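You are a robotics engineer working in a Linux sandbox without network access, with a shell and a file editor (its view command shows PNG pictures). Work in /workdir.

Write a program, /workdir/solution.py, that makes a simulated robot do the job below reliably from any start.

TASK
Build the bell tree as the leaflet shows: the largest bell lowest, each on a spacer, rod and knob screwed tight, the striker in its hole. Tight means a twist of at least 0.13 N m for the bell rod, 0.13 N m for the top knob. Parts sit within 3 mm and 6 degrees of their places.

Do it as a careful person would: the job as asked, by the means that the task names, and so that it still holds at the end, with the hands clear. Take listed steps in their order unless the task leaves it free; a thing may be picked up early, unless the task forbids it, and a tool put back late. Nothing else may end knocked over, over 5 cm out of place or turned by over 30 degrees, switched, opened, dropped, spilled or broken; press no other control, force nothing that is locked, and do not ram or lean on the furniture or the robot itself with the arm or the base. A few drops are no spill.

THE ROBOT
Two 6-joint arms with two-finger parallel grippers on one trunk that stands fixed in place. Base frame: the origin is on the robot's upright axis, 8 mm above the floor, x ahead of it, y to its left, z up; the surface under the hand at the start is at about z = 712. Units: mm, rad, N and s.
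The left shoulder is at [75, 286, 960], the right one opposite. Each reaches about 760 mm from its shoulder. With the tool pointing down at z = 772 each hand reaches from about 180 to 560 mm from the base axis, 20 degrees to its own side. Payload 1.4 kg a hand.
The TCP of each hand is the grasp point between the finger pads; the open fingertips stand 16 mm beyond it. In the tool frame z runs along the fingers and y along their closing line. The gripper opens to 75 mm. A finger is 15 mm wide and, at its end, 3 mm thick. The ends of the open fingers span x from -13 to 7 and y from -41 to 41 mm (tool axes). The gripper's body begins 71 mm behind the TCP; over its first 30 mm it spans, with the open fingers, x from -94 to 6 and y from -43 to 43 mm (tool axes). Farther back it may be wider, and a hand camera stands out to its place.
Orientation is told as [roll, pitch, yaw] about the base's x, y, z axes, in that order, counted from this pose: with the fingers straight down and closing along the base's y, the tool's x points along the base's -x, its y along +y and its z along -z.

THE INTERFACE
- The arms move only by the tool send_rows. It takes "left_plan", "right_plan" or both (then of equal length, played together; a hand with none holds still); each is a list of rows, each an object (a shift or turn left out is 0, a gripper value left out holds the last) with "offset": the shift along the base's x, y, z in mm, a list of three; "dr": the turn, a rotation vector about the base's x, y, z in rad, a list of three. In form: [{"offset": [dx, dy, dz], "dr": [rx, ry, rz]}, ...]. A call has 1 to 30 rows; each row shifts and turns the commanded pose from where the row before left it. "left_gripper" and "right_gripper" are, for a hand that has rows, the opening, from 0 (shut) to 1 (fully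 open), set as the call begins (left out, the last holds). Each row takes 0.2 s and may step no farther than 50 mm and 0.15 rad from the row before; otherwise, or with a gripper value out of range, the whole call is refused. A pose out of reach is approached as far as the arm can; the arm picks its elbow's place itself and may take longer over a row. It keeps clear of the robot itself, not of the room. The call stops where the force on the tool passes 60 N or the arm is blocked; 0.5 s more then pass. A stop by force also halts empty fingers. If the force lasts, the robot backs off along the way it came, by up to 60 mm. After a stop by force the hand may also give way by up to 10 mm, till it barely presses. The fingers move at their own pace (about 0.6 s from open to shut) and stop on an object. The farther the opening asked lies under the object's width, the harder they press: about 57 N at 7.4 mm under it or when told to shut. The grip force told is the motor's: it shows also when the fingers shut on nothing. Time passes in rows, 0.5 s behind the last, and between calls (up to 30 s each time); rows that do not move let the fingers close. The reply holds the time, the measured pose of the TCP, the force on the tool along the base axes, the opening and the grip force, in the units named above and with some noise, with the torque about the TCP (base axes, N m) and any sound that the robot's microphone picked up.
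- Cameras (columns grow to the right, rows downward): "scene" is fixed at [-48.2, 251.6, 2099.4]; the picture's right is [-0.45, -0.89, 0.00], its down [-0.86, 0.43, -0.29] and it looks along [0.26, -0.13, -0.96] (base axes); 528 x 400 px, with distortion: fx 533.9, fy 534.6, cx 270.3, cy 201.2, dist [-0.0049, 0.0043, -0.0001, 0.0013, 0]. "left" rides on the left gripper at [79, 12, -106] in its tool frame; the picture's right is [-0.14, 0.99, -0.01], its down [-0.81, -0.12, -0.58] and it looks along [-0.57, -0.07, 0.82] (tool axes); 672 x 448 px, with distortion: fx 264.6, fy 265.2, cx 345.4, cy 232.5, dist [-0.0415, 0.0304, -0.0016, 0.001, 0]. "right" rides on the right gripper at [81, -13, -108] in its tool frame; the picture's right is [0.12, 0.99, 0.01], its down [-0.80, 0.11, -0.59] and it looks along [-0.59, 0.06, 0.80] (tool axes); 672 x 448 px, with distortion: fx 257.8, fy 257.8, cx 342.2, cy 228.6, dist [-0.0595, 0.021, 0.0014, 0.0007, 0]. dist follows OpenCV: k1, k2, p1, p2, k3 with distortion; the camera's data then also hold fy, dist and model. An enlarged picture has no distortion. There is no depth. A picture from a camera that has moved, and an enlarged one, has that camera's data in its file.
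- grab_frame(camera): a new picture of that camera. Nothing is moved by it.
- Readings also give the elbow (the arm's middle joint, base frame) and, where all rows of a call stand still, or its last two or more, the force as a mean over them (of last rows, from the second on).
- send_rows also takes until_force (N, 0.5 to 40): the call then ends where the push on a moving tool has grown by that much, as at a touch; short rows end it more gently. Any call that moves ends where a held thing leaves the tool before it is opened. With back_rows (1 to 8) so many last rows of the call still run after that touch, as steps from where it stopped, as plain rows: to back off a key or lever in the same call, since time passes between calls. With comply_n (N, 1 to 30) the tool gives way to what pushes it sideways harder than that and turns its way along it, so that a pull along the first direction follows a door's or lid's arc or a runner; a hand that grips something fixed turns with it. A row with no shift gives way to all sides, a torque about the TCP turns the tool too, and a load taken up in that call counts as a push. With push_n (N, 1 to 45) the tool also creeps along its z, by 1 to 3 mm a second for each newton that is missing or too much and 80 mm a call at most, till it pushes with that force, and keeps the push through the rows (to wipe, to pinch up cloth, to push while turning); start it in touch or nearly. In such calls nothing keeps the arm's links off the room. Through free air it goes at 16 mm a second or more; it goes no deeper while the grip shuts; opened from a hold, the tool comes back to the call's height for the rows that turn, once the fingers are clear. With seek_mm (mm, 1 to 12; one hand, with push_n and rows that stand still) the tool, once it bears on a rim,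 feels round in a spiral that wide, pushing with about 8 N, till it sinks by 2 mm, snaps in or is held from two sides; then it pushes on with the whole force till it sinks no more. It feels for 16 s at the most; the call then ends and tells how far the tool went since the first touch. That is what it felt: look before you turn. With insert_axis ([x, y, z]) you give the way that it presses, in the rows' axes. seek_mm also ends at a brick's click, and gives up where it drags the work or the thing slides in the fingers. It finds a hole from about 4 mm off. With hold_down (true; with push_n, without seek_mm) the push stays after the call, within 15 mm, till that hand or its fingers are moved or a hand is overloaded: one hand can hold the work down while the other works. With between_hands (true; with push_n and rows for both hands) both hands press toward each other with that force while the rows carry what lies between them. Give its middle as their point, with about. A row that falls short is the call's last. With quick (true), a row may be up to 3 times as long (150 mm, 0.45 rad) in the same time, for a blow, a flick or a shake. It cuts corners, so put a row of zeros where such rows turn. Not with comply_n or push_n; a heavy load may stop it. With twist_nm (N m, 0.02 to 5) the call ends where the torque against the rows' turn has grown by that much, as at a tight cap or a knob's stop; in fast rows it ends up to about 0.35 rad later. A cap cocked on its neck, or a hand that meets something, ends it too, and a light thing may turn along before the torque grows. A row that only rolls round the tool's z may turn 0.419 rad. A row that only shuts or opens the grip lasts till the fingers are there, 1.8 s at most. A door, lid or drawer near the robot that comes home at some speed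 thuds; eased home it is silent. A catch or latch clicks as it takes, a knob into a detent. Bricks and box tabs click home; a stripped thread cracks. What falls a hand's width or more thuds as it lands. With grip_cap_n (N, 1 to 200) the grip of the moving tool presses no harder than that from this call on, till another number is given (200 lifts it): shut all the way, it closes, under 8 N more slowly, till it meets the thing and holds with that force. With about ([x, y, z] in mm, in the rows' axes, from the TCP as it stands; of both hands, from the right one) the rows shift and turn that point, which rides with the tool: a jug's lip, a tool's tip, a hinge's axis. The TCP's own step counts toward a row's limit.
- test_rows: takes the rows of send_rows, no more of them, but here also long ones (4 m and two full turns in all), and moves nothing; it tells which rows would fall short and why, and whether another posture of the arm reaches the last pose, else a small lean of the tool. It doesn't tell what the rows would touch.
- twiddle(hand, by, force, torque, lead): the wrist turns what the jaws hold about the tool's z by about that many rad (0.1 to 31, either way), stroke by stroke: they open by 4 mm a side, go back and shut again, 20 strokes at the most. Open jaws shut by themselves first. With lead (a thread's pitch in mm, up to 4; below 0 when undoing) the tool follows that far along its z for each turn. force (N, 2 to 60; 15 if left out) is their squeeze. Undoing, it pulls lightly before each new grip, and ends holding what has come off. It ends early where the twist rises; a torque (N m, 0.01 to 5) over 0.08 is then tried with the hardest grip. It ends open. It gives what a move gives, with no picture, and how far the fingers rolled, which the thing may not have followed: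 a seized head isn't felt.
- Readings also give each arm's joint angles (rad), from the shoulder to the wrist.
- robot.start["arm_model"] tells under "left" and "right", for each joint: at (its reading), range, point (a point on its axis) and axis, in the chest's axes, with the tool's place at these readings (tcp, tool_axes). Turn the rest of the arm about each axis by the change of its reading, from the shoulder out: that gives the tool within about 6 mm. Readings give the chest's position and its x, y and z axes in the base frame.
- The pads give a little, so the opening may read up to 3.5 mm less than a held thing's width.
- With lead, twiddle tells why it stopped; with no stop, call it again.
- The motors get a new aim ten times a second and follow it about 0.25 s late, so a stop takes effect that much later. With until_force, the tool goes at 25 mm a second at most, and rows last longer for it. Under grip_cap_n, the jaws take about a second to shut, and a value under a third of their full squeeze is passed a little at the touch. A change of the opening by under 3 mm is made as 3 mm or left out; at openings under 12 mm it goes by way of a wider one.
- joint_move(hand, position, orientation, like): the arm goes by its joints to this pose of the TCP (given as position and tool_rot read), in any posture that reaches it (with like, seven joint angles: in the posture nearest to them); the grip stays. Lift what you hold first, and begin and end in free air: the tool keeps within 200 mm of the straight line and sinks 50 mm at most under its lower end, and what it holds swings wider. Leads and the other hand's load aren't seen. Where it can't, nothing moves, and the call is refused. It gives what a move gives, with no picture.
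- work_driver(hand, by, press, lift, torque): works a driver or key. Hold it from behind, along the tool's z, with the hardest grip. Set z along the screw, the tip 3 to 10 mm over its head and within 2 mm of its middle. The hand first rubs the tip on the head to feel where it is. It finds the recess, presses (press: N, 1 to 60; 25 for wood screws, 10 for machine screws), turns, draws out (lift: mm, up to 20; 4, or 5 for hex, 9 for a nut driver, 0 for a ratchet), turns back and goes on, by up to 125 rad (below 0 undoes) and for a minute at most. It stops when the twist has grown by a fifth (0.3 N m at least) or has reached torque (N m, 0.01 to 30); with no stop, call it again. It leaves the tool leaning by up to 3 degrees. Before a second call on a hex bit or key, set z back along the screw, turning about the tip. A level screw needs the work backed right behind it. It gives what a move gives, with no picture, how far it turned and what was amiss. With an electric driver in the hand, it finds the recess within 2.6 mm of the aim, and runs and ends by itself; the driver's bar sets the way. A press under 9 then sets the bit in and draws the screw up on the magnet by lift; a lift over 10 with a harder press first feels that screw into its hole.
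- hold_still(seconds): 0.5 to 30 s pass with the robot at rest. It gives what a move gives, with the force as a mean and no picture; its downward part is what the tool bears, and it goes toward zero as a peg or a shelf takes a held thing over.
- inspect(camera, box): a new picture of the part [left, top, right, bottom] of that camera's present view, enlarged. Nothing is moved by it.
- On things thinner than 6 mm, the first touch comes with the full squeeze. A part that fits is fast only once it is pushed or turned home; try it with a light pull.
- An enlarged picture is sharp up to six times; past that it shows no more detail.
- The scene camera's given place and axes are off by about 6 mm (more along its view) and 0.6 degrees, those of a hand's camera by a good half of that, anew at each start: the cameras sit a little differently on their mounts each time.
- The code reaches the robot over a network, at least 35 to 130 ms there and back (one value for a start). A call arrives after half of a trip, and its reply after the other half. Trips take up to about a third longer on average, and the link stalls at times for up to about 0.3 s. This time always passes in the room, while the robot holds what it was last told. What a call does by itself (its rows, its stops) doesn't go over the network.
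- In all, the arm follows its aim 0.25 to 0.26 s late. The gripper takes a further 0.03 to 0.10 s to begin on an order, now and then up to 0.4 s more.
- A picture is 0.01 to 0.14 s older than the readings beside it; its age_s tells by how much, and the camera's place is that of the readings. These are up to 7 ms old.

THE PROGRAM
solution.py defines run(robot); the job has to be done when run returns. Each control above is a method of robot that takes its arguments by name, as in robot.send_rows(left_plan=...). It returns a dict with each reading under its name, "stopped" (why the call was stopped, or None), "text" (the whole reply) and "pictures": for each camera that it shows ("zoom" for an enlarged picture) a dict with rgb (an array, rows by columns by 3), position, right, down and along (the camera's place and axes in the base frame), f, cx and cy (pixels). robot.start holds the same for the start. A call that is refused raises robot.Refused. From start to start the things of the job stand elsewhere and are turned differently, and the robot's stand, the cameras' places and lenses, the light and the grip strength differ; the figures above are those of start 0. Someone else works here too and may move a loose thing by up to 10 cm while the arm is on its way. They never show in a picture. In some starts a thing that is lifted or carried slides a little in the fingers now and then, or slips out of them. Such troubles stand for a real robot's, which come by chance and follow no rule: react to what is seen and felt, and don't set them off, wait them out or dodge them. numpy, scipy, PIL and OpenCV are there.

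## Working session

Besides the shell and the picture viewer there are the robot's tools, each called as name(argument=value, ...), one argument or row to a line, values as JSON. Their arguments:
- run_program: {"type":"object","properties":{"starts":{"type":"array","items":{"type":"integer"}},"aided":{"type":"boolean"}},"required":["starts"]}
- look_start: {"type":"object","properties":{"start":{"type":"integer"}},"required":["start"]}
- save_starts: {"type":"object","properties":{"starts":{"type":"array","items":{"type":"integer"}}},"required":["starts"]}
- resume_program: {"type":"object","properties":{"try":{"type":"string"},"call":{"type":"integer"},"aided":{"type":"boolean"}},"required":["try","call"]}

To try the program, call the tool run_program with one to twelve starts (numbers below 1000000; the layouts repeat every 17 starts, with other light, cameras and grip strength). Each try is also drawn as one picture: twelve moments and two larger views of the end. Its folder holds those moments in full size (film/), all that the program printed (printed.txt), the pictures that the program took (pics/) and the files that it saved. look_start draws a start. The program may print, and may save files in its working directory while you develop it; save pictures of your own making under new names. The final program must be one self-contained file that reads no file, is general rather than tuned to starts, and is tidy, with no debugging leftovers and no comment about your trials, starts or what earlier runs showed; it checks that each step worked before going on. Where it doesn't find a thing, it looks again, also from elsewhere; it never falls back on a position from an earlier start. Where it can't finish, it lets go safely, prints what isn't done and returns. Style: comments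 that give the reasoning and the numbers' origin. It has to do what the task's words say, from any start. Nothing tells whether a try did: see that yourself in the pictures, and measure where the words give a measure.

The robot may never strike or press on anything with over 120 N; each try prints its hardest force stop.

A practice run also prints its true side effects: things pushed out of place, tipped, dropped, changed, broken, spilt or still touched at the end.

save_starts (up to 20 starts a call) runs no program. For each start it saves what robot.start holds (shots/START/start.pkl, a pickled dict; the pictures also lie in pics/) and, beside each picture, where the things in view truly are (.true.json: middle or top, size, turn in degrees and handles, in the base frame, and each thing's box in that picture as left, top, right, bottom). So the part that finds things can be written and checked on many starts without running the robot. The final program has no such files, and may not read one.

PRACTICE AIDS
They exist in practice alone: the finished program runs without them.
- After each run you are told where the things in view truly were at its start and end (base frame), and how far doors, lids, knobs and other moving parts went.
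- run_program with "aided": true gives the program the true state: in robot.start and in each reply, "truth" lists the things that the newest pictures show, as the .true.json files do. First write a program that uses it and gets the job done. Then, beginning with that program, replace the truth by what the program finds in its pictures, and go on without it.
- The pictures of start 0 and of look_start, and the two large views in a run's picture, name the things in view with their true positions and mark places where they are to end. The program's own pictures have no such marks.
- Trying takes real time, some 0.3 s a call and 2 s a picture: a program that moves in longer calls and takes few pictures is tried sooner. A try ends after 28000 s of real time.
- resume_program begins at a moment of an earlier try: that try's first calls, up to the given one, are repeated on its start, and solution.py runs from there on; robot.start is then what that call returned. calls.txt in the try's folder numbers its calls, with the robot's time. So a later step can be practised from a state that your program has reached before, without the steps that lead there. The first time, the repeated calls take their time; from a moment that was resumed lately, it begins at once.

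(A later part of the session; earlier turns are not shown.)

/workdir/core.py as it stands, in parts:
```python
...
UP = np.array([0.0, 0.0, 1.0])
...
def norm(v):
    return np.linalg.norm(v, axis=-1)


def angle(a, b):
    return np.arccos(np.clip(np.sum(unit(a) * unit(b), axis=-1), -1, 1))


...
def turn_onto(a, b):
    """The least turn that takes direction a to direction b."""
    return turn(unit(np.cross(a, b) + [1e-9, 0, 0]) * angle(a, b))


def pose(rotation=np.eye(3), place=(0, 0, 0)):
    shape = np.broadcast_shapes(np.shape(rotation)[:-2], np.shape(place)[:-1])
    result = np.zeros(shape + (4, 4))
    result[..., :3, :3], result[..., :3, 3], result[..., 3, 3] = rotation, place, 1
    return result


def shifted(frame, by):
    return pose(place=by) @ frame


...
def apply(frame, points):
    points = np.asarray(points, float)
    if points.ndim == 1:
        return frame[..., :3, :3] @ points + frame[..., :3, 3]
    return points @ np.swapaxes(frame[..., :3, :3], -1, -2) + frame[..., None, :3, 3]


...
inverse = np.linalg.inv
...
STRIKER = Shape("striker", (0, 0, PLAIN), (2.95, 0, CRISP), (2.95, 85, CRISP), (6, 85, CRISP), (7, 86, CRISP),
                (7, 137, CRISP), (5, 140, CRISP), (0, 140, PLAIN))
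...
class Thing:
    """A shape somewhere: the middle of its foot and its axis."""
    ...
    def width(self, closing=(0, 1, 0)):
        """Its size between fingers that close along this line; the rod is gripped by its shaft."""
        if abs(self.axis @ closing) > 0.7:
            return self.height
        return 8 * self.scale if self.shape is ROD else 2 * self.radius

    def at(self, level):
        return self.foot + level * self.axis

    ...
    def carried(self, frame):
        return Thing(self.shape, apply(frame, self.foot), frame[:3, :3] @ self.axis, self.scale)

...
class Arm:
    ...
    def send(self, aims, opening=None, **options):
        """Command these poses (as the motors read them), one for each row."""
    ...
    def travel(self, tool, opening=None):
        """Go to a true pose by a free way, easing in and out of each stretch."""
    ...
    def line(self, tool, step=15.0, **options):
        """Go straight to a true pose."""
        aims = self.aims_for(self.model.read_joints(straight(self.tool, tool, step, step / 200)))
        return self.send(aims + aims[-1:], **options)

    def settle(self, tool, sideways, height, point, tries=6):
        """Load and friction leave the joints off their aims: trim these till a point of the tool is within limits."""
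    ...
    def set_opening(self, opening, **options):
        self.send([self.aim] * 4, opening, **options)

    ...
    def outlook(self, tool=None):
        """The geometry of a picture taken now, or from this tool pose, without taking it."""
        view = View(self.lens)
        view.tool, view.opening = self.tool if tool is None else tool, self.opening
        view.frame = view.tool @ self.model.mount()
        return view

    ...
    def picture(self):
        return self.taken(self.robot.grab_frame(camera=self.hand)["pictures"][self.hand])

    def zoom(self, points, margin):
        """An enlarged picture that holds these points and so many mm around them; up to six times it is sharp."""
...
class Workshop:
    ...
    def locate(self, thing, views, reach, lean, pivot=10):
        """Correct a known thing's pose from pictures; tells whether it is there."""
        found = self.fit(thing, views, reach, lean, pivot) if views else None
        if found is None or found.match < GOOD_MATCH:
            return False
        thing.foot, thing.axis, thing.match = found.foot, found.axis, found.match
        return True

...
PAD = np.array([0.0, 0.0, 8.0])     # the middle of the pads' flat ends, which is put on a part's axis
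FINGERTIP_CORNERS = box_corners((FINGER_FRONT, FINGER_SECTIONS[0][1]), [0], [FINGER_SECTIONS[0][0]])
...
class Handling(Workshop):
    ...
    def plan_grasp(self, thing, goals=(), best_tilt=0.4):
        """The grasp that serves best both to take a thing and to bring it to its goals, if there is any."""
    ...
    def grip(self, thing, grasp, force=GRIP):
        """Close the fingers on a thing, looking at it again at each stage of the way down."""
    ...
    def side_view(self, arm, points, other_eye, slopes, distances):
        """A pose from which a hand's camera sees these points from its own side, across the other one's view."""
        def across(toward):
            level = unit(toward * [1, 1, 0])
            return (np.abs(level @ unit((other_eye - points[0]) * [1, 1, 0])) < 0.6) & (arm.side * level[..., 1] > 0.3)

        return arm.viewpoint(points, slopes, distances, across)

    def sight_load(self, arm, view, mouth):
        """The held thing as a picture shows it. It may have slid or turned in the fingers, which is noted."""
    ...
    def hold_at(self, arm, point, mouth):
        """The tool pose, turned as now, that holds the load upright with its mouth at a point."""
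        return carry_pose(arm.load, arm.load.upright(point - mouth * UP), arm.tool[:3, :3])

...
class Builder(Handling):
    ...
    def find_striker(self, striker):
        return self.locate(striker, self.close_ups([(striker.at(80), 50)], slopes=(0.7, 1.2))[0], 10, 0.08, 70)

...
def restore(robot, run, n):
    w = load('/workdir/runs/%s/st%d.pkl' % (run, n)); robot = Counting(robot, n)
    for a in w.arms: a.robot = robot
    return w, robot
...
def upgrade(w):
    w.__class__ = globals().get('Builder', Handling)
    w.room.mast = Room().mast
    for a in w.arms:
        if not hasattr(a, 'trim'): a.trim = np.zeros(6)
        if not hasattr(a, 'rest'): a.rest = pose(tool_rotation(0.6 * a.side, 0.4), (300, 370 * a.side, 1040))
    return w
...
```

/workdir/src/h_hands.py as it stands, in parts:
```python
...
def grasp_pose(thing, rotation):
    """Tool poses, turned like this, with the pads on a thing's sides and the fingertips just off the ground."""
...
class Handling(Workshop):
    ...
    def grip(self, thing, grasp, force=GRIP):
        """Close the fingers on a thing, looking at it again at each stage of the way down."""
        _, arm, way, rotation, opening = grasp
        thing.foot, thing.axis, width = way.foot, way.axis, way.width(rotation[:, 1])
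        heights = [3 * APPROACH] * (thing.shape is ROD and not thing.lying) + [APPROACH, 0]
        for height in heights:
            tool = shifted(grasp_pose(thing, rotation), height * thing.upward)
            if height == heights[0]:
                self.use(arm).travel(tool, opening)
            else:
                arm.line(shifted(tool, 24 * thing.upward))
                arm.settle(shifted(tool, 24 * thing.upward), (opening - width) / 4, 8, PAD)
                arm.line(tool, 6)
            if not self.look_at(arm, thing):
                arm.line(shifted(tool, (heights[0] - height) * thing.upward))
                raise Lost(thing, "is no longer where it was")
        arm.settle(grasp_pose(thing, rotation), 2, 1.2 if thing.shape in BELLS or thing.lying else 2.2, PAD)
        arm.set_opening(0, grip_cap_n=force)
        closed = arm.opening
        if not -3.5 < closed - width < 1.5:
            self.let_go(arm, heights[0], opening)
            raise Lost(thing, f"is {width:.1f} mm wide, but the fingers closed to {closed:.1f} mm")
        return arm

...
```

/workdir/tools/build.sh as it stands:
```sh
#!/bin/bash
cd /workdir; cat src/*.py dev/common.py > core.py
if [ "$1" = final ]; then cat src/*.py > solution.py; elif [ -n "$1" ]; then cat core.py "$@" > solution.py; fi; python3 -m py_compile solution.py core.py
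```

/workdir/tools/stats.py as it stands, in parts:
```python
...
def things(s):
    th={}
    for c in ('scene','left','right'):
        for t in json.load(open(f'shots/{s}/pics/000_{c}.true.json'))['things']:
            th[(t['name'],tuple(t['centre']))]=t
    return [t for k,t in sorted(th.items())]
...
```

```bash
cd /workdir && cat > dev/e9.py <<'EOF'
def run(robot):
    w,robot=restore(robot,'029_start71',778); upgrade(w)
    def tr(): return [(t.get('centre'),t.get('tilt')) for t in robot.truth if str(t.get('name'))=='striker'][:1]
    s=w.tree.pop()
    for trial in range(3):
        g=w.plan_grasp(s); arm=w.grip(s,g); w.room.things.remove(s)
        load=s.carried(inverse(arm.tool)); arm.load=Thing(STRIKER,load.foot*[1,0,1],load.axis*[1,0,1],w.scale)
        post = w.side_view(arm.other, w.hole.top + np.outer([0, 60], UP), arm.outlook().place, (0.8, 1.3), (280, 420))
        arm.other.travel(post)
        bottom=apply(arm.tool,arm.load.at(10))-10*UP+(2,3,1)[trial]*UP
        for k in range(5):
            tool=w.hold_at(arm,bottom,0); arm.line(tool,3); arm.settle(tool,.5,1.2,PAD)
            held=arm.load.carried(arm.tool)
            for camera in (arm.other,arm):
                h=w.sight_load(arm,camera.zoom([held.at(20),held.at(95)],12),60); print(camera.hand[0],h and ('%.2f'%h.match,np.degrees(h.axis[:2])),end='')
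            print(tr())
            if angle(arm.load.carried(arm.tool).axis,UP)<.01: break
        s=arm.load.carried(arm.tool); arm.load=None
        o=arm.opening
        for d in (3.2,6.4,10):
            arm.set_opening(o+d); arm.other.picture(); print('open',arm.opening-o,tr())
        robot.hold_still(seconds=3); arm.other.picture(); print('3s',tr())
        arm.line(shifted(arm.tool,70*UP),10); w.room.things.append(s); w.find_striker(s); print(tr())
    print(' '*2500)
EOF
tools/build.sh dev/e9.py; grep -h striker runs/030_start71/printed.txt | head -3 | cut -c1-700
```

```text
[{'name': 'bell striker', 'centre': [438.0, -74.0, 814.0], 'size': [14.0, 14.0, 139.0], 'yaw': -70.0, 'tilt': 4, 'foot_top_z': [744.0, 884.0]}]
#816 striker True strike 0.71 [438.5, -64.3, 747.2] 6.1 f10
#855 striker True strike 0.74 [438.5, -64.4, 748.2] 4.5 f20
```

resume_program(
  try="029_start71",
  call=778,
  aided=true,
)

```text
start 71: the program ran to its end; ended at 1880 s after 114 calls; force stops 0; side effects: none; picture: runs/031_start71/film.png
truly, at the start (base frame, mm): wooden spacer middle [235.0, -64.0, 751.0], turned 19.0 degrees; red banded bell middle [389.0, 445.0, 747.0], turned -129.0 degrees; wooden spacer middle [441.0, -358.0, 751.0], turned -137.0 degrees; orange banded bell middle [248.0, 138.0, 750.0], turned -137.0 degrees; wooden spacer middle [509.0, -231.0, 751.0], turned -162.0 degrees; yellow banded bell middle [573.0, 430.0, 744.0], turned 83.0 degrees; wooden spacer middle [571.0, -168.0, 734.0], turned -86.0 degrees; green banded bell middle [344.0, -35.0, 750.0], turned -90.0 degrees; wooden spacer middle [454.0, -133.0, 751.0], turned 66.0 degrees; teal banded bell middle [416.0, 122.0, 750.0], turned 122.0 degrees; wooden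 spacer middle [295.0, -124.0, 751.0], turned 77.0 degrees; blue banded bell middle [394.0, 387.0, 750.0], turned -93.0 degrees; wooden spacer middle [235.0, -137.0, 751.0], turned 61.0 degrees; purple banded bell middle [579.0, 160.0, 742.0], turned -167.0 degrees; bell striker middle [486.0, -298.0, 810.0], turned -93.0 degrees; bell rod middle [493.0, -185.0, 841.0], turned -12.0 degrees
truly, at the end (base frame, mm): red banded bell middle [441.0, 5.0, 801.0], turned 154.0 degrees; orange banded bell middle [442.0, 6.0, 825.0], turned -90.0 degrees; yellow banded bell middle [441.0, 5.0, 849.0], turned 23.0 degrees; wooden spacer middle [441.0, 5.0, 940.0], turned 10.0 degrees; green banded bell middle [442.0, 5.0, 872.0], turned -92.0 degrees; teal banded bell middle [442.0, 5.0, 896.0], turned 143.0 degrees; blue banded bell middle [442.0, 6.0, 920.0], turned -148.0 degrees; purple banded bell middle [442.0, 6.0, 944.0], turned 159.0 degrees; bell striker middle [442.0, -65.0, 814.0], turned -77.0 degrees; bell rod middle [442.0, 5.0, 865.0], turned -20.0 degrees; top knob middle [442.0, 5.0, 966.0], turned 21.0 degrees; bell tree base middle [441.0, -5.0, 758.0], turned -94.0 degrees; bell tree work board middle [392.0, 8.0, 745.0], turned -93.0 degrees; bell tree leaflet middle [753.0, -25.0, 852.0], turned -82.0 degrees
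```

```bash
cd /workdir && cut -c1-250 runs/031_start71/printed.txt | grep -v '^ *$'; ls runs/031_start71 runs/031_start71/pics | head -80
```

```text
#778 grip strike 0.65 [439.7, -61.9, 747.3] 4.3 right merit 3.9 tilt 25 open 26
l ('0.87', array([-0.92,  0.15]))r ('0.84', array([-0.91, -0.41]))[]
l ('0.85', array([-0.49,  1.07]))r ('0.84', array([-0.56, -0.19]))[]
l ('0.84', array([-0.15,  1.36]))r ('0.84', array([ 0.15, -0.1 ]))[]
open 3.200000000000001 []
open 6.199999999999999 []
open 10.0 []
3s []
#822 striker True strike 0.71 [439.7, -63.6, 747.3] 2.1 f9
[]
#822 grip strike 0.71 [439.7, -63.6, 747.3] 2.1 right merit 3.6 tilt 30 open 26
l ('0.82', array([-1.86,  1.01]))r ('0.75', array([-0.37, -2.08]))[]
l ('0.83', array([-0.66,  2.31]))r ('0.74', array([-0.15,  0.06]))[]
open 4.800000000000001 []
open 4.800000000000001 []
open 10.0 []
3s []
#858 striker True strike 0.64 [439.1, -64.4, 747.1] 4.6 f16
[]
#858 grip strike 0.64 [439.1, -64.4, 747.1] 4.6 right merit 3.4 tilt 40 open 26
  look True strike 0.65 [439.3, -64.4, 747.6] 4.8 f17
  look True strike 0.68 [440.7, -63.1, 745.4] 5.2 f18
l ('0.87', array([-2.1 ,  2.01]))r ('0.68', array([-0.03, -0.8 ]))[]
l ('0.86', array([-1.68,  2.  ]))r ('0.68', array([ 0.11, -0.96]))[]
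l ('0.87', array([-1.55,  2.45]))r ('0.68', array([ 0.18, -0.18]))[]
open 2.9000000000000004 []
open 7.0 []
open 10.0 []
3s []
#892 striker True strike 0.67 [438.6, -63.9, 746.7] 6.5 f25
[]
runs/031_start71:
calls.txt
film
film.png
fit001.jpg
fit002.jpg
fit003.jpg
fit004.jpg
fit005.jpg
fit006.jpg
fit007.jpg
fit008.jpg
fit009.jpg
fit010.jpg
fit011.jpg
fit012.jpg
fit013.jpg
fit014.jpg
fit015.jpg
fit016.jpg
fit017.jpg
fit018.jpg
fit019.jpg
fit020.jpg
fit021.jpg
fit022.jpg
fit023.jpg
fit024.jpg
fit025.jpg
pics
printed.txt
solution.py

runs/031_start71/pics:
843_zoom.json
843_zoom.png
845_zoom.json
845_zoom.png
848_zoom.json
848_zoom.png
857_zoom.json
857_zoom.png
858_zoom.json
858_zoom.png
864_zoom.json
864_zoom.png
865_zoom.json
865_zoom.png
872_zoom.json
872_zoom.png
873_zoom.json
873_zoom.png
875_left.json
875_left.png
877_left.json
877_left.png
879_left.json
879_left.png
881_left.json
881_left.png
885_zoom.json
885_zoom.png
887_zoom.json
887_zoom.png
889_zoom.json
889_zoom.png
893_zoom.json
893_zoom.png
901_zoom.json
901_zoom.png
902_zoom.json
902_zoom.png
909_zoom.json
909_zoom.png
910_zoom.json
910_zoom.png
912_left.json
912_left.png
914_left.json
914_left.png
```

View /workdir/runs/031_start71/film.png

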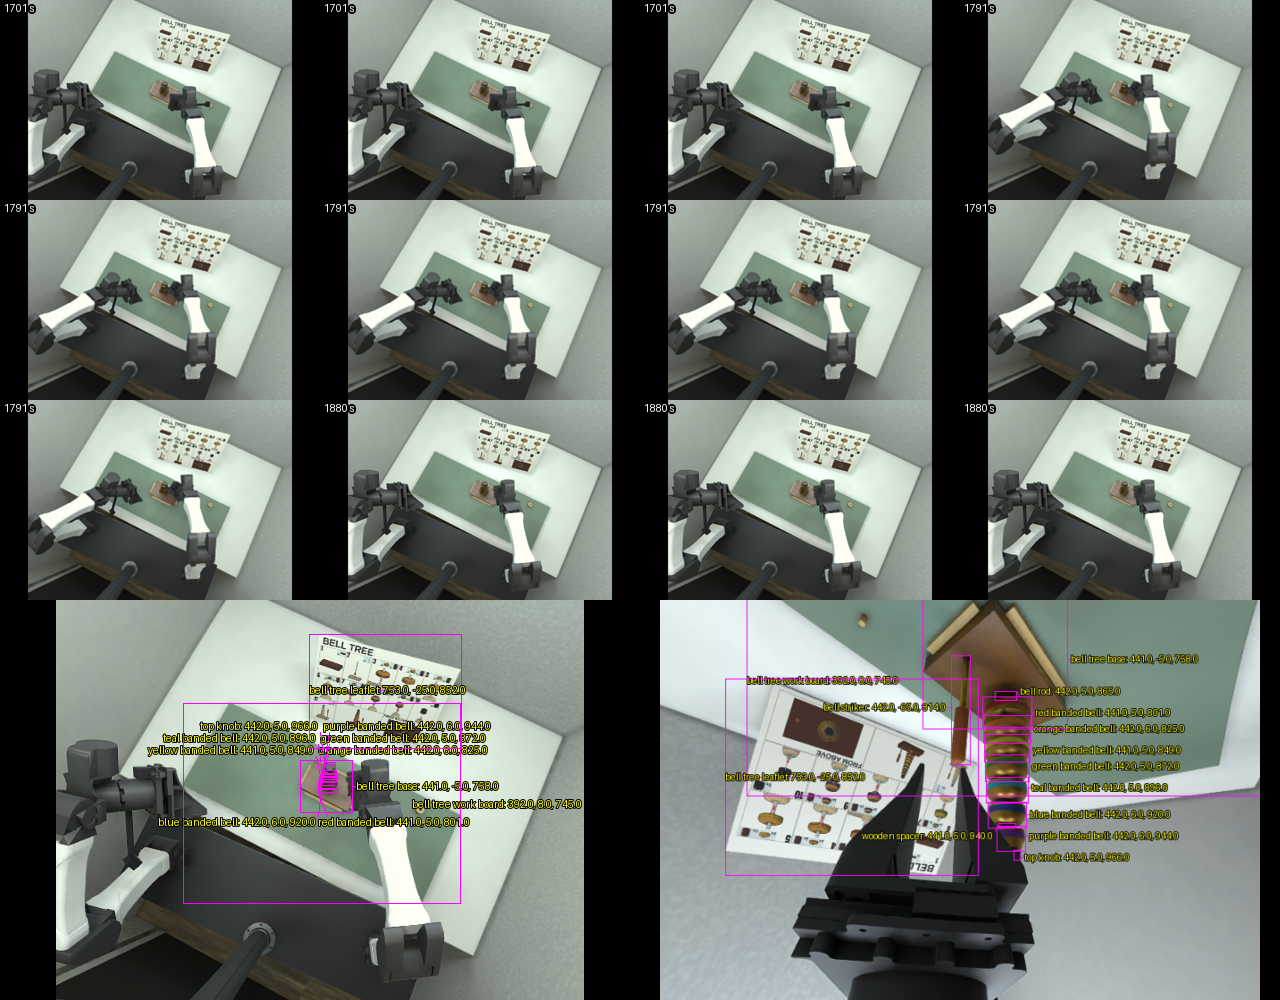

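```bash
cd /workdir && sed -i "s/str(t.get('name'))=='striker'/'striker' in t['name']/" dev/e9.py && sed -i "s/robot.hold_still(seconds=3); arm.other.picture(); print('3s',tr())/for _ in range(3): robot.hold_still(seconds=3); arm.other.picture(); print('3s',tr())/" dev/e9.py && tools/build.sh dev/e9.py
```

```text
(no output)
```

resume_program(
  try="029_start71",
  call=778,
  aided=true,
)

```text
start 71: the program ran to its end; ended at 1914 s after 130 calls; force stops 0; side effects: none; picture: runs/032_start71/film.png
truly, at the start (base frame, mm): wooden spacer middle [235.0, -64.0, 751.0], turned 19.0 degrees; red banded bell middle [389.0, 445.0, 747.0], turned -129.0 degrees; wooden spacer middle [441.0, -358.0, 751.0], turned -137.0 degrees; orange banded bell middle [248.0, 138.0, 750.0], turned -137.0 degrees; wooden spacer middle [509.0, -231.0, 751.0], turned -162.0 degrees; yellow banded bell middle [573.0, 430.0, 744.0], turned 83.0 degrees; wooden spacer middle [571.0, -168.0, 734.0], turned -86.0 degrees; green banded bell middle [344.0, -35.0, 750.0], turned -90.0 degrees; wooden spacer middle [454.0, -133.0, 751.0], turned 66.0 degrees; teal banded bell middle [416.0, 122.0, 750.0], turned 122.0 degrees; wooden spacer middle [295.0, -124.0, 751.0], turned 77.0 degrees; blue banded bell middle [394.0, 387.0, 750.0], turned -93.0 degrees; wooden spacer middle [235.0, -137.0, 751.0], turned 61.0 degrees; purple banded bell middle [579.0, 160.0, 742.0], turned -167.0 degrees; bell striker middle [486.0, -298.0, 810.0], turned -93.0 degrees; bell rod middle [493.0, -185.0, 841.0], turned -12.0 degrees
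truly, at the end (base frame, mm): red banded bell middle [441.0, 5.0, 801.0], turned 154.0 degrees; orange banded bell middle [442.0, 6.0, 825.0], turned -90.0 degrees; yellow banded bell middle [441.0, 5.0, 849.0], turned 23.0 degrees; wooden spacer middle [441.0, 5.0, 940.0], turned 11.0 degrees; green banded bell middle [442.0, 5.0, 872.0], turned -92.0 degrees; teal banded bell middle [442.0, 5.0, 896.0], turned 144.0 degrees; blue banded bell middle [442.0, 6.0, 920.0], turned -148.0 degrees; purple banded bell middle [441.0, 5.0, 944.0], turned 161.0 degrees; bell striker middle [442.0, -68.0, 814.0], turned -71.0 degrees; bell rod middle [442.0, 5.0, 865.0], turned -20.0 degrees; top knob middle [442.0, 5.0, 966.0], turned 21.0 degrees; bell tree base middle [441.0, -5.0, 758.0], turned -94.0 degrees; bell tree work board middle [392.0, 8.0, 745.0], turned -93.0 degrees; bell tree leaflet middle [753.0, -25.0, 852.0], turned -82.0 degrees
```

```bash
cd /workdir && cut -c1-250 runs/032_start71/printed.txt | grep -v '^ *$'
```

```text
#778 grip strike 0.65 [439.7, -61.9, 747.3] 4.3 right merit 3.9 tilt 25 open 26
l ('0.87', array([-0.76, -0.34]))r ('0.84', array([-0.66, -0.73]))[([437.0, -69.0, 817.0], 1)]
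l ('0.84', array([-0.14,  0.71]))r ('0.84', array([-0.18, -0.28]))[([437.0, -69.0, 814.0], 1)]
open 3.200000000000001 [([437.0, -69.0, 814.0], 0)]
open 6.199999999999999 [([437.0, -69.0, 814.0], 0)]
open 10.0 [([437.0, -69.0, 814.0], 0)]
3s [([437.0, -69.0, 814.0], 0)]
3s [([437.0, -69.0, 814.0], 0)]
3s [([437.0, -69.0, 814.0], 0)]
#818 striker True strike 0.69 [438.8, -63.1, 747.1] 0.1 f7
[([437.0, -69.0, 814.0], 0)]
#818 grip strike 0.69 [438.8, -63.1, 747.1] 0.1 right merit 3.7 tilt 20 open 26
l ('0.86', array([-0.79,  0.63]))r ('0.86', array([-0.65, -0.22]))[([436.0, -70.0, 819.0], 0)]
l ('0.86', array([-0.23,  1.03]))r ('0.86', array([-0.63,  0.18]))[([437.0, -70.0, 818.0], 0)]
l ('0.86', array([0.22, 1.01]))r ('0.86', array([ 0.41, -0.1 ]))[([437.0, -70.0, 817.0], 1)]
open 2.200000000000001 [([441.0, -71.0, 814.0], 5)]
open 6.199999999999999 [([441.0, -71.0, 814.0], 5)]
open 10.0 [([441.0, -71.0, 814.0], 5)]
3s [([441.0, -71.0, 814.0], 5)]
3s [([441.0, -71.0, 814.0], 5)]
3s [([441.0, -71.0, 814.0], 5)]
#865 striker True strike 0.70 [437.3, -62.2, 747.2] 4.9 f16
[([441.0, -71.0, 814.0], 5)]
#865 grip strike 0.70 [437.3, -62.2, 747.2] 4.9 right merit 3.9 tilt 25 open 26
l ('0.84', array([-1.41,  0.46]))r ('0.83', array([-0.86, -0.5 ]))[([436.0, -71.0, 815.0], 1)]
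l ('0.83', array([-0.65,  0.8 ]))r ('0.81', array([ 0.  , -0.12]))[([436.0, -70.0, 814.0], 0)]
open 2.9000000000000004 [([442.0, -68.0, 814.0], 5)]
open 5.899999999999999 [([442.0, -68.0, 814.0], 5)]
open 10.0 [([442.0, -68.0, 814.0], 5)]
3s [([442.0, -68.0, 814.0], 5)]
3s [([442.0, -68.0, 814.0], 5)]
3s [([442.0, -68.0, 814.0], 5)]
#908 striker True strike 0.71 [437.4, -62.1, 746.9] 4.7 f23
[([442.0, -68.0, 814.0], 5)]
```

```bash
cd /workdir
cat > dev/e9.py <<'EOF'
def run(robot):
    w,robot=restore(robot,'029_start71',778); upgrade(w)
    def tr(): return [(t.get('centre'),t.get('tilt')) for t in robot.truth if 'striker' in t['name']][:1]
    s=w.tree[-1]
    for trial in range(6):
        g=w.plan_grasp(s); arm=w.grip(s,g,(2,1,4)[trial%3]) if trial==0 else arm
        if trial:
            tool=grasp_pose(s,rot); arm.line(tool,3); arm.settle(tool,1.5,2,PAD)
            arm.send([arm.aim]*8,0,grip_cap_n=(2,1,4)[trial%3])
        rot=arm.tool[:3,:3] if trial==0 else rot
        rot=turn_onto(rot[:,1],rot[:,1]*[1,1,0])@rot
        print('closed',arm.opening)
        if trial==0:
            post = w.side_view(arm.other, w.hole.top + np.outer([0, 60], UP), arm.outlook().place, (0.8, 1.3), (280, 420))
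            arm.other.travel(post)
        def look():
            ok=w.locate(s,[c.zoom([s.at(20),s.at(95)],14) for c in (arm,arm.other)],10,.06,70); print('  ',ok,'%.2f'%s.match,np.degrees(s.axis[:2]),tr())
        for k in range(5):
            look()
            shift=(UP-s.axis)*[1,1,0]*(apply(arm.tool,PAD)-s.foot)[2]
            if norm(shift)<1: break
            tool=pose(rot,apply(arm.tool,PAD)+shift-rot@PAD); arm.line(tool,2); arm.settle(tool,.6,3,PAD)
        arm.set_opening(arm.opening+12); print('open'); look()
        t0=arm.tool
        arm.set_opening(40)
        arm.line(shifted(t0,(-1)**trial*17*t0[:3,1]),3); arm.line(t0,3); print('pushed'); look()
    print(' '*2500)
EOF
sed -i 's/^        arm.set_opening(0, grip_cap_n=force)$/        arm.send([arm.aim] * (4 if force > 8 else 10), 0, grip_cap_n=force)     # a light grip closes slowly/' src/h_hands.py; tools/build.sh dev/e9.py
```

```text
(no output)
```

resume_program(
  try="029_start71",
  call=778,
  aided=true,
)

```text
start 71: the program ran to its end; ended at 1885 s after 137 calls; force stops 0; side effects: the hand isn't clear of bell blue; picture: runs/033_start71/film.png
truly, at the start (base frame, mm): wooden spacer middle [235.0, -64.0, 751.0], turned 19.0 degrees; red banded bell middle [389.0, 445.0, 747.0], turned -129.0 degrees; wooden spacer middle [441.0, -358.0, 751.0], turned -137.0 degrees; orange banded bell middle [248.0, 138.0, 750.0], turned -137.0 degrees; wooden spacer middle [509.0, -231.0, 751.0], turned -162.0 degrees; yellow banded bell middle [573.0, 430.0, 744.0], turned 83.0 degrees; wooden spacer middle [571.0, -168.0, 734.0], turned -86.0 degrees; green banded bell middle [344.0, -35.0, 750.0], turned -90.0 degrees; wooden spacer middle [454.0, -133.0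, 751.0], turned 66.0 degrees; teal banded bell middle [416.0, 122.0, 750.0], turned 122.0 degrees; wooden spacer middle [295.0, -124.0, 751.0], turned 77.0 degrees; blue banded bell middle [394.0, 387.0, 750.0], turned -93.0 degrees; wooden spacer middle [235.0, -137.0, 751.0], turned 61.0 degrees; purple banded bell middle [579.0, 160.0, 742.0], turned -167.0 degrees; bell striker middle [486.0, -298.0, 810.0], turned -93.0 degrees; bell rod middle [493.0, -185.0, 841.0], turned -12.0 degrees
truly, at the end (base frame, mm): red banded bell middle [441.0, 6.0, 801.0], turned 155.0 degrees; orange banded bell middle [442.0, 6.0, 825.0], turned -88.0 degrees; yellow banded bell middle [441.0, 5.0, 849.0], turned 25.0 degrees; wooden spacer middle [442.0, 5.0, 940.0], turned 17.0 degrees; green banded bell middle [442.0, 5.0, 872.0], turned -89.0 degrees; teal banded bell middle [441.0, 5.0, 896.0], turned 147.0 degrees; blue banded bell middle [441.0, 6.0, 920.0], turned -143.0 degrees; purple banded bell middle [441.0, 6.0, 944.0], turned -165.0 degrees; bell striker middle [442.0, -65.0, 814.0], turned -76.0 degrees; bell rod middle [442.0, 5.0, 865.0], turned -19.0 degrees; top knob middle [442.0, 5.0, 966.0], turned 21.0 degrees; bell tree base middle [441.0, -5.0, 758.0], turned -94.0 degrees; bell tree work board middle [392.0, 8.0, 745.0], turned -93.0 degrees; bell tree leaflet middle [753.0, -25.0, 852.0], turned -82.0 degrees
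```

```bash
cd /workdir && cut -c1-250 runs/033_start71/printed.txt | grep -v '^ *$'
```

```text
#778 grip strike 0.65 [439.7, -61.9, 747.3] 4.3 right merit 3.9 tilt 25 open 26
closed 13.5
   True 0.87 [-0.01 -4.4 ] [([438.0, -74.0, 814.0], 4)]
   True 0.87 [ 0.11 -0.03] [([438.0, -69.0, 814.0], 0)]
open
   True 0.91 [-4.72 -4.39] [([432.0, -74.0, 814.0], 6)]
pushed
   True 0.89 [-4.72 -4.43] [([432.0, -74.0, 814.0], 6)]
closed 13.2
   True 0.87 [-4.77 -4.17] [([432.0, -74.0, 814.0], 6)]
   True 0.87 [ 0.11 -0.47] [([438.0, -69.0, 814.0], 0)]
open
   True 0.89 [-0.3  -4.47] [([437.0, -74.0, 814.0], 4)]
pushed
   True 0.88 [-0.25 -4.63] [([437.0, -74.0, 814.0], 5)]
closed 13.2
   True 0.88 [-0.83 -2.93] [([437.0, -73.0, 814.0], 3)]
   True 0.85 [ 0.96 -0.12] [([438.0, -69.0, 814.0], 1)]
   True 0.86 [0.53 0.14] [([437.0, -69.0, 815.0], 1)]
open
   True 0.89 [-0.01 -0.13] [([436.0, -69.0, 814.0], 0)]
pushed
   True 0.88 [-0.05 -0.18] [([436.0, -69.0, 814.0], 0)]
closed 13.5
   True 0.86 [-0.25 -0.12] [([436.0, -68.0, 814.0], 0)]
open
   True 0.86 [ 4.62 -0.32] [([442.0, -69.0, 814.0], 5)]
pushed
   True 0.84 [ 4.58 -0.27] [([442.0, -69.0, 814.0], 5)]
closed 13.2
   True 0.83 [4.18 1.37] [([442.0, -68.0, 814.0], 5)]
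   True 0.86 [ 0.36 -0.65] [([437.0, -71.0, 814.0], 1)]
   True 0.85 [ 0.06 -0.29] [([436.0, -70.0, 814.0], 0)]
open
   True 0.84 [4.7  4.24] [([442.0, -65.0, 814.0], 7)]
pushed
   True 0.83 [4.81 4.16] [([442.0, -65.0, 814.0], 7)]
closed 13.2
   True 0.85 [5.02 3.11] [([442.0, -66.0, 814.0], 6)]
   True 0.86 [ 0.4  -0.31] [([437.0, -70.0, 814.0], 0)]
open
   True 0.86 [-1.29  3.34] [([436.0, -66.0, 814.0], 4)]
pushed
   True 0.81 [4.65 4.2 ] [([442.0, -65.0, 814.0], 7)]
```

```bash
cd /workdir
cat > dev/e9.py <<'EOF'
def run(robot):
    w,robot=restore(robot,'029_start71',778); upgrade(w)
    def tr(): return [(t.get('centre'),t.get('tilt')) for t in robot.truth if 'striker' in t['name']][:1]
    s=w.tree[-1]
    def look():
        ok=w.locate(s,[c.zoom([s.at(20),s.at(95)],14) for c in (arm,arm.other)],10,.06,70); print('  ',ok,'%.2f'%s.match,np.degrees(s.axis@np.column_stack([np.cross(rot[:,1],UP),rot[:,1]])),tr())
    for trial in range(6):
        F=(1,3,10)[trial%3]
        g=w.plan_grasp(s); arm=w.grip(s,g,F) if trial==0 else arm
        if trial:
            tool=grasp_pose(s,rot); arm.line(tool,3); arm.settle(tool,1.5,2,PAD)
            arm.send([arm.aim]*6,0,grip_cap_n=F)
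        rot=arm.tool[:3,:3] if trial==0 else rot
        rot=turn_onto(rot[:,1],rot[:,1]*[1,1,0])@rot
        print('closed',F,arm.opening,rot[:,1])
        if trial==0:
            post = w.side_view(arm.other, w.hole.top + np.outer([0, 60], UP), arm.outlook().place, (0.8, 1.3), (280, 420))
            arm.other.travel(post)
        for k in range(5):
            shift=(UP-s.axis)*[1,1,0]*(apply(arm.tool,PAD)-s.foot)[2]
            if norm(shift)<1 and k: break
            tool=pose(rot,apply(arm.tool,PAD)+shift-rot@PAD); arm.line(tool,2); arm.settle(tool,.6,3,PAD)
            look()
        arm.set_opening(s.width()+2); print('cage',arm.opening); look()
        arm.set_opening(s.width()+12); arm.other.picture(); print('open',tr())
    # fingertip on top
    arm.line(shifted(arm.tool,70*UP),10); arm.set_opening(3)
    tip=FINGERTIP_CORNERS[np.argmin(FINGERTIP_CORNERS@rot[2])]
    at=lambda p: pose(rot,p-rot@tip)
    for trial in range(4):
        look()
        if angle(s.axis,UP)<.03:
            arm.line(at(s.top+[8,8,8]),3);arm.line(at(s.top+[12,12,-6]),3); arm.line(at(s.top+[-1,-1,-6]),3); arm.line(at(s.top+[-1,-1,10]),3); print('pushed'); look()
        arm.line(at(s.top+5*UP),4); arm.settle(at(s.top+5*UP),.7,1.5,tip)
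        arm.line(at(s.top-5*UP),2); print('touch',apply(arm.tool,tip)-s.top)
        goal=s.foot+s.height*UP
        arm.line(at(goal-5*UP),1); print('dragged',apply(arm.tool,tip)-goal); look()
        arm.line(at(goal+6*UP),.7); print('lifted',apply(arm.tool,tip)-goal)
    look()
    print(' '*2500)
EOF
tools/build.sh dev/e9.py
```

```text
(no output)
```

resume_program(
  try="029_start71",
  call=778,
  aided=true,
)

```text
start 71: the program ran to its end; ended at 1928 s after 159 calls; force stops 0; side effects: the hand isn't clear of bell striker; picture: runs/034_start71/film.png
truly, at the start (base frame, mm): wooden spacer middle [235.0, -64.0, 751.0], turned 19.0 degrees; red banded bell middle [389.0, 445.0, 747.0], turned -129.0 degrees; wooden spacer middle [441.0, -358.0, 751.0], turned -137.0 degrees; orange banded bell middle [248.0, 138.0, 750.0], turned -137.0 degrees; wooden spacer middle [509.0, -231.0, 751.0], turned -162.0 degrees; yellow banded bell middle [573.0, 430.0, 744.0], turned 83.0 degrees; wooden spacer middle [571.0, -168.0, 734.0], turned -86.0 degrees; green banded bell middle [344.0, -35.0, 750.0], turned -90.0 degrees; wooden spacer middle [454.0, -133.0, 751.0], turned 66.0 degrees; teal banded bell middle [416.0, 122.0, 750.0], turned 122.0 degrees; wooden spacer middle [295.0, -124.0, 751.0], turned 77.0 degrees; blue banded bell middle [394.0, 387.0, 750.0], turned -93.0 degrees; wooden spacer middle [235.0, -137.0, 751.0], turned 61.0 degrees; purple banded bell middle [579.0, 160.0, 742.0], turned -167.0 degrees; bell striker middle [486.0, -298.0, 810.0], turned -93.0 degrees; bell rod middle [493.0, -185.0, 841.0], turned -12.0 degrees
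truly, at the end (base frame, mm): red banded bell middle [441.0, 5.0, 801.0], turned 154.0 degrees; orange banded bell middle [442.0, 6.0, 825.0], turned -90.0 degrees; wooden spacer middle [442.0, 6.0, 916.0], turned -134.0 degrees; yellow banded bell middle [441.0, 5.0, 849.0], turned 23.0 degrees; wooden spacer middle [441.0, 5.0, 940.0], turned 11.0 degrees; green banded bell middle [442.0, 5.0, 872.0], turned -92.0 degrees; teal banded bell middle [442.0, 5.0, 896.0], turned 144.0 degrees; blue banded bell middle [442.0, 6.0, 920.0], turned -148.0 degrees; purple banded bell middle [442.0, 6.0, 944.0], turned 161.0 degrees; bell striker middle [432.0, -74.0, 814.0], turned -79.0 degrees; bell rod middle [442.0, 5.0, 865.0], turned -20.0 degrees; top knob middle [442.0, 5.0, 966.0], turned 21.0 degrees; bell tree base middle [441.0, -5.0, 758.0], turned -94.0 degrees; bell tree work board middle [392.0, 8.0, 745.0], turned -93.0 degrees; bell tree leaflet middle [753.0, -25.0, 852.0], turned -82.0 degrees
```

```bash
cd /workdir && cut -c1-250 runs/034_start71/printed.txt | grep -v '^ *$'
```

```text
#778 grip strike 0.65 [439.7, -61.9, 747.3] 4.3 right merit 3.9 tilt 25 open 26
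closed 1 13.2 [-0.5   0.87  0.  ]
   True 0.87 [-1.48  0.09] [([436.0, -69.0, 815.0], 1)]
   True 0.87 [ 0.22 -0.05] [([438.0, -68.0, 815.0], 0)]
cage 16.2
   True 0.87 [-0.18  0.15] [([438.0, -69.0, 814.0], 0)]
open [([438.0, -69.0, 814.0], 0)]
closed 3 13.2 [-0.5   0.87  0.  ]
   True 0.86 [-0.14 -0.16] [([437.0, -69.0, 814.0], 0)]
cage 16.2
   True 0.88 [-1.17  0.55] [([435.0, -69.0, 814.0], 1)]
open [([435.0, -69.0, 814.0], 1)]
closed 10 13.0 [-0.5   0.87  0.  ]
   True 0.86 [-0.85 -0.68] [([437.0, -70.0, 816.0], 1)]
   True 0.86 [-0.39 -0.46] [([438.0, -69.0, 815.0], 0)]
   True 0.85 [-0.4  -0.29] [([438.0, -69.0, 814.0], 0)]
cage 15.9
   True 0.87 [1.37 0.74] [([439.0, -67.0, 814.0], 2)]
open [([439.0, -67.0, 814.0], 2)]
closed 1 13.2 [-0.5   0.87  0.  ]
   True 0.86 [ 0.68 -0.23] [([437.0, -70.0, 814.0], 1)]
   True 0.85 [-0.18 -0.32] [([436.0, -70.0, 814.0], 0)]
cage 16.2
   True 0.89 [-0.12 -0.06] [([436.0, -70.0, 814.0], 0)]
open [([436.0, -70.0, 814.0], 0)]
closed 3 13.2 [-0.5   0.87  0.  ]
   True 0.85 [-0.15 -0.51] [([437.0, -70.0, 814.0], 0)]
cage 16.2
   True 0.88 [-0.06 -0.32] [([437.0, -70.0, 814.0], 0)]
open [([436.0, -70.0, 814.0], 0)]
closed 10 13.0 [-0.5   0.87  0.  ]
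   True 0.84 [-0.15 -0.42] [([437.0, -70.0, 814.0], 0)]
cage 15.9
   True 0.87 [ 0.15 -0.88] [([437.0, -70.0, 814.0], 0)]
open [([437.0, -70.0, 814.0], 0)]
   True 0.76 [-0.1  -0.06] [([437.0, -70.0, 814.0], 0)]
pushed
   True 0.76 [-6.02 -0.31] [([432.0, -73.0, 814.0], 6)]
touch [4.24 1.6  1.53]
dragged [ 2.05 -0.24 -1.29]
   True 0.75 [-6.77 -1.51] [([432.0, -74.0, 814.0], 7)]
lifted [ 1.21 -1.46  5.67]
   True 0.75 [-6.76 -1.47] [([432.0, -74.0, 814.0], 7)]
touch [2.9  1.16 1.08]
dragged [ 1.55 -2.92 -2.1 ]
   True 0.74 [-6.77 -1.49] [([432.0, -74.0, 814.0], 7)]
lifted [ 0.59 -3.3   3.98]
   True 0.75 [-6.76 -1.48] [([432.0, -74.0, 814.0], 7)]
touch [2.56 1.84 0.85]
dragged [ 1.04 -0.98 -2.14]
   True 0.75 [-6.76 -1.51] [([432.0, -74.0, 814.0], 7)]
lifted [ 0.52 -1.22  5.12]
   True 0.74 [-6.76 -1.47] [([432.0, -74.0, 814.0], 7)]
touch [1.77 0.53 1.18]
dragged [ 1.19 -2.87 -2.08]
   True 0.75 [-6.76 -1.49] [([432.0, -74.0, 814.0], 7)]
lifted [ 1.48 -2.63  6.1 ]
   True 0.74 [-6.76 -1.5 ] [([432.0, -74.0, 814.0], 7)]
```

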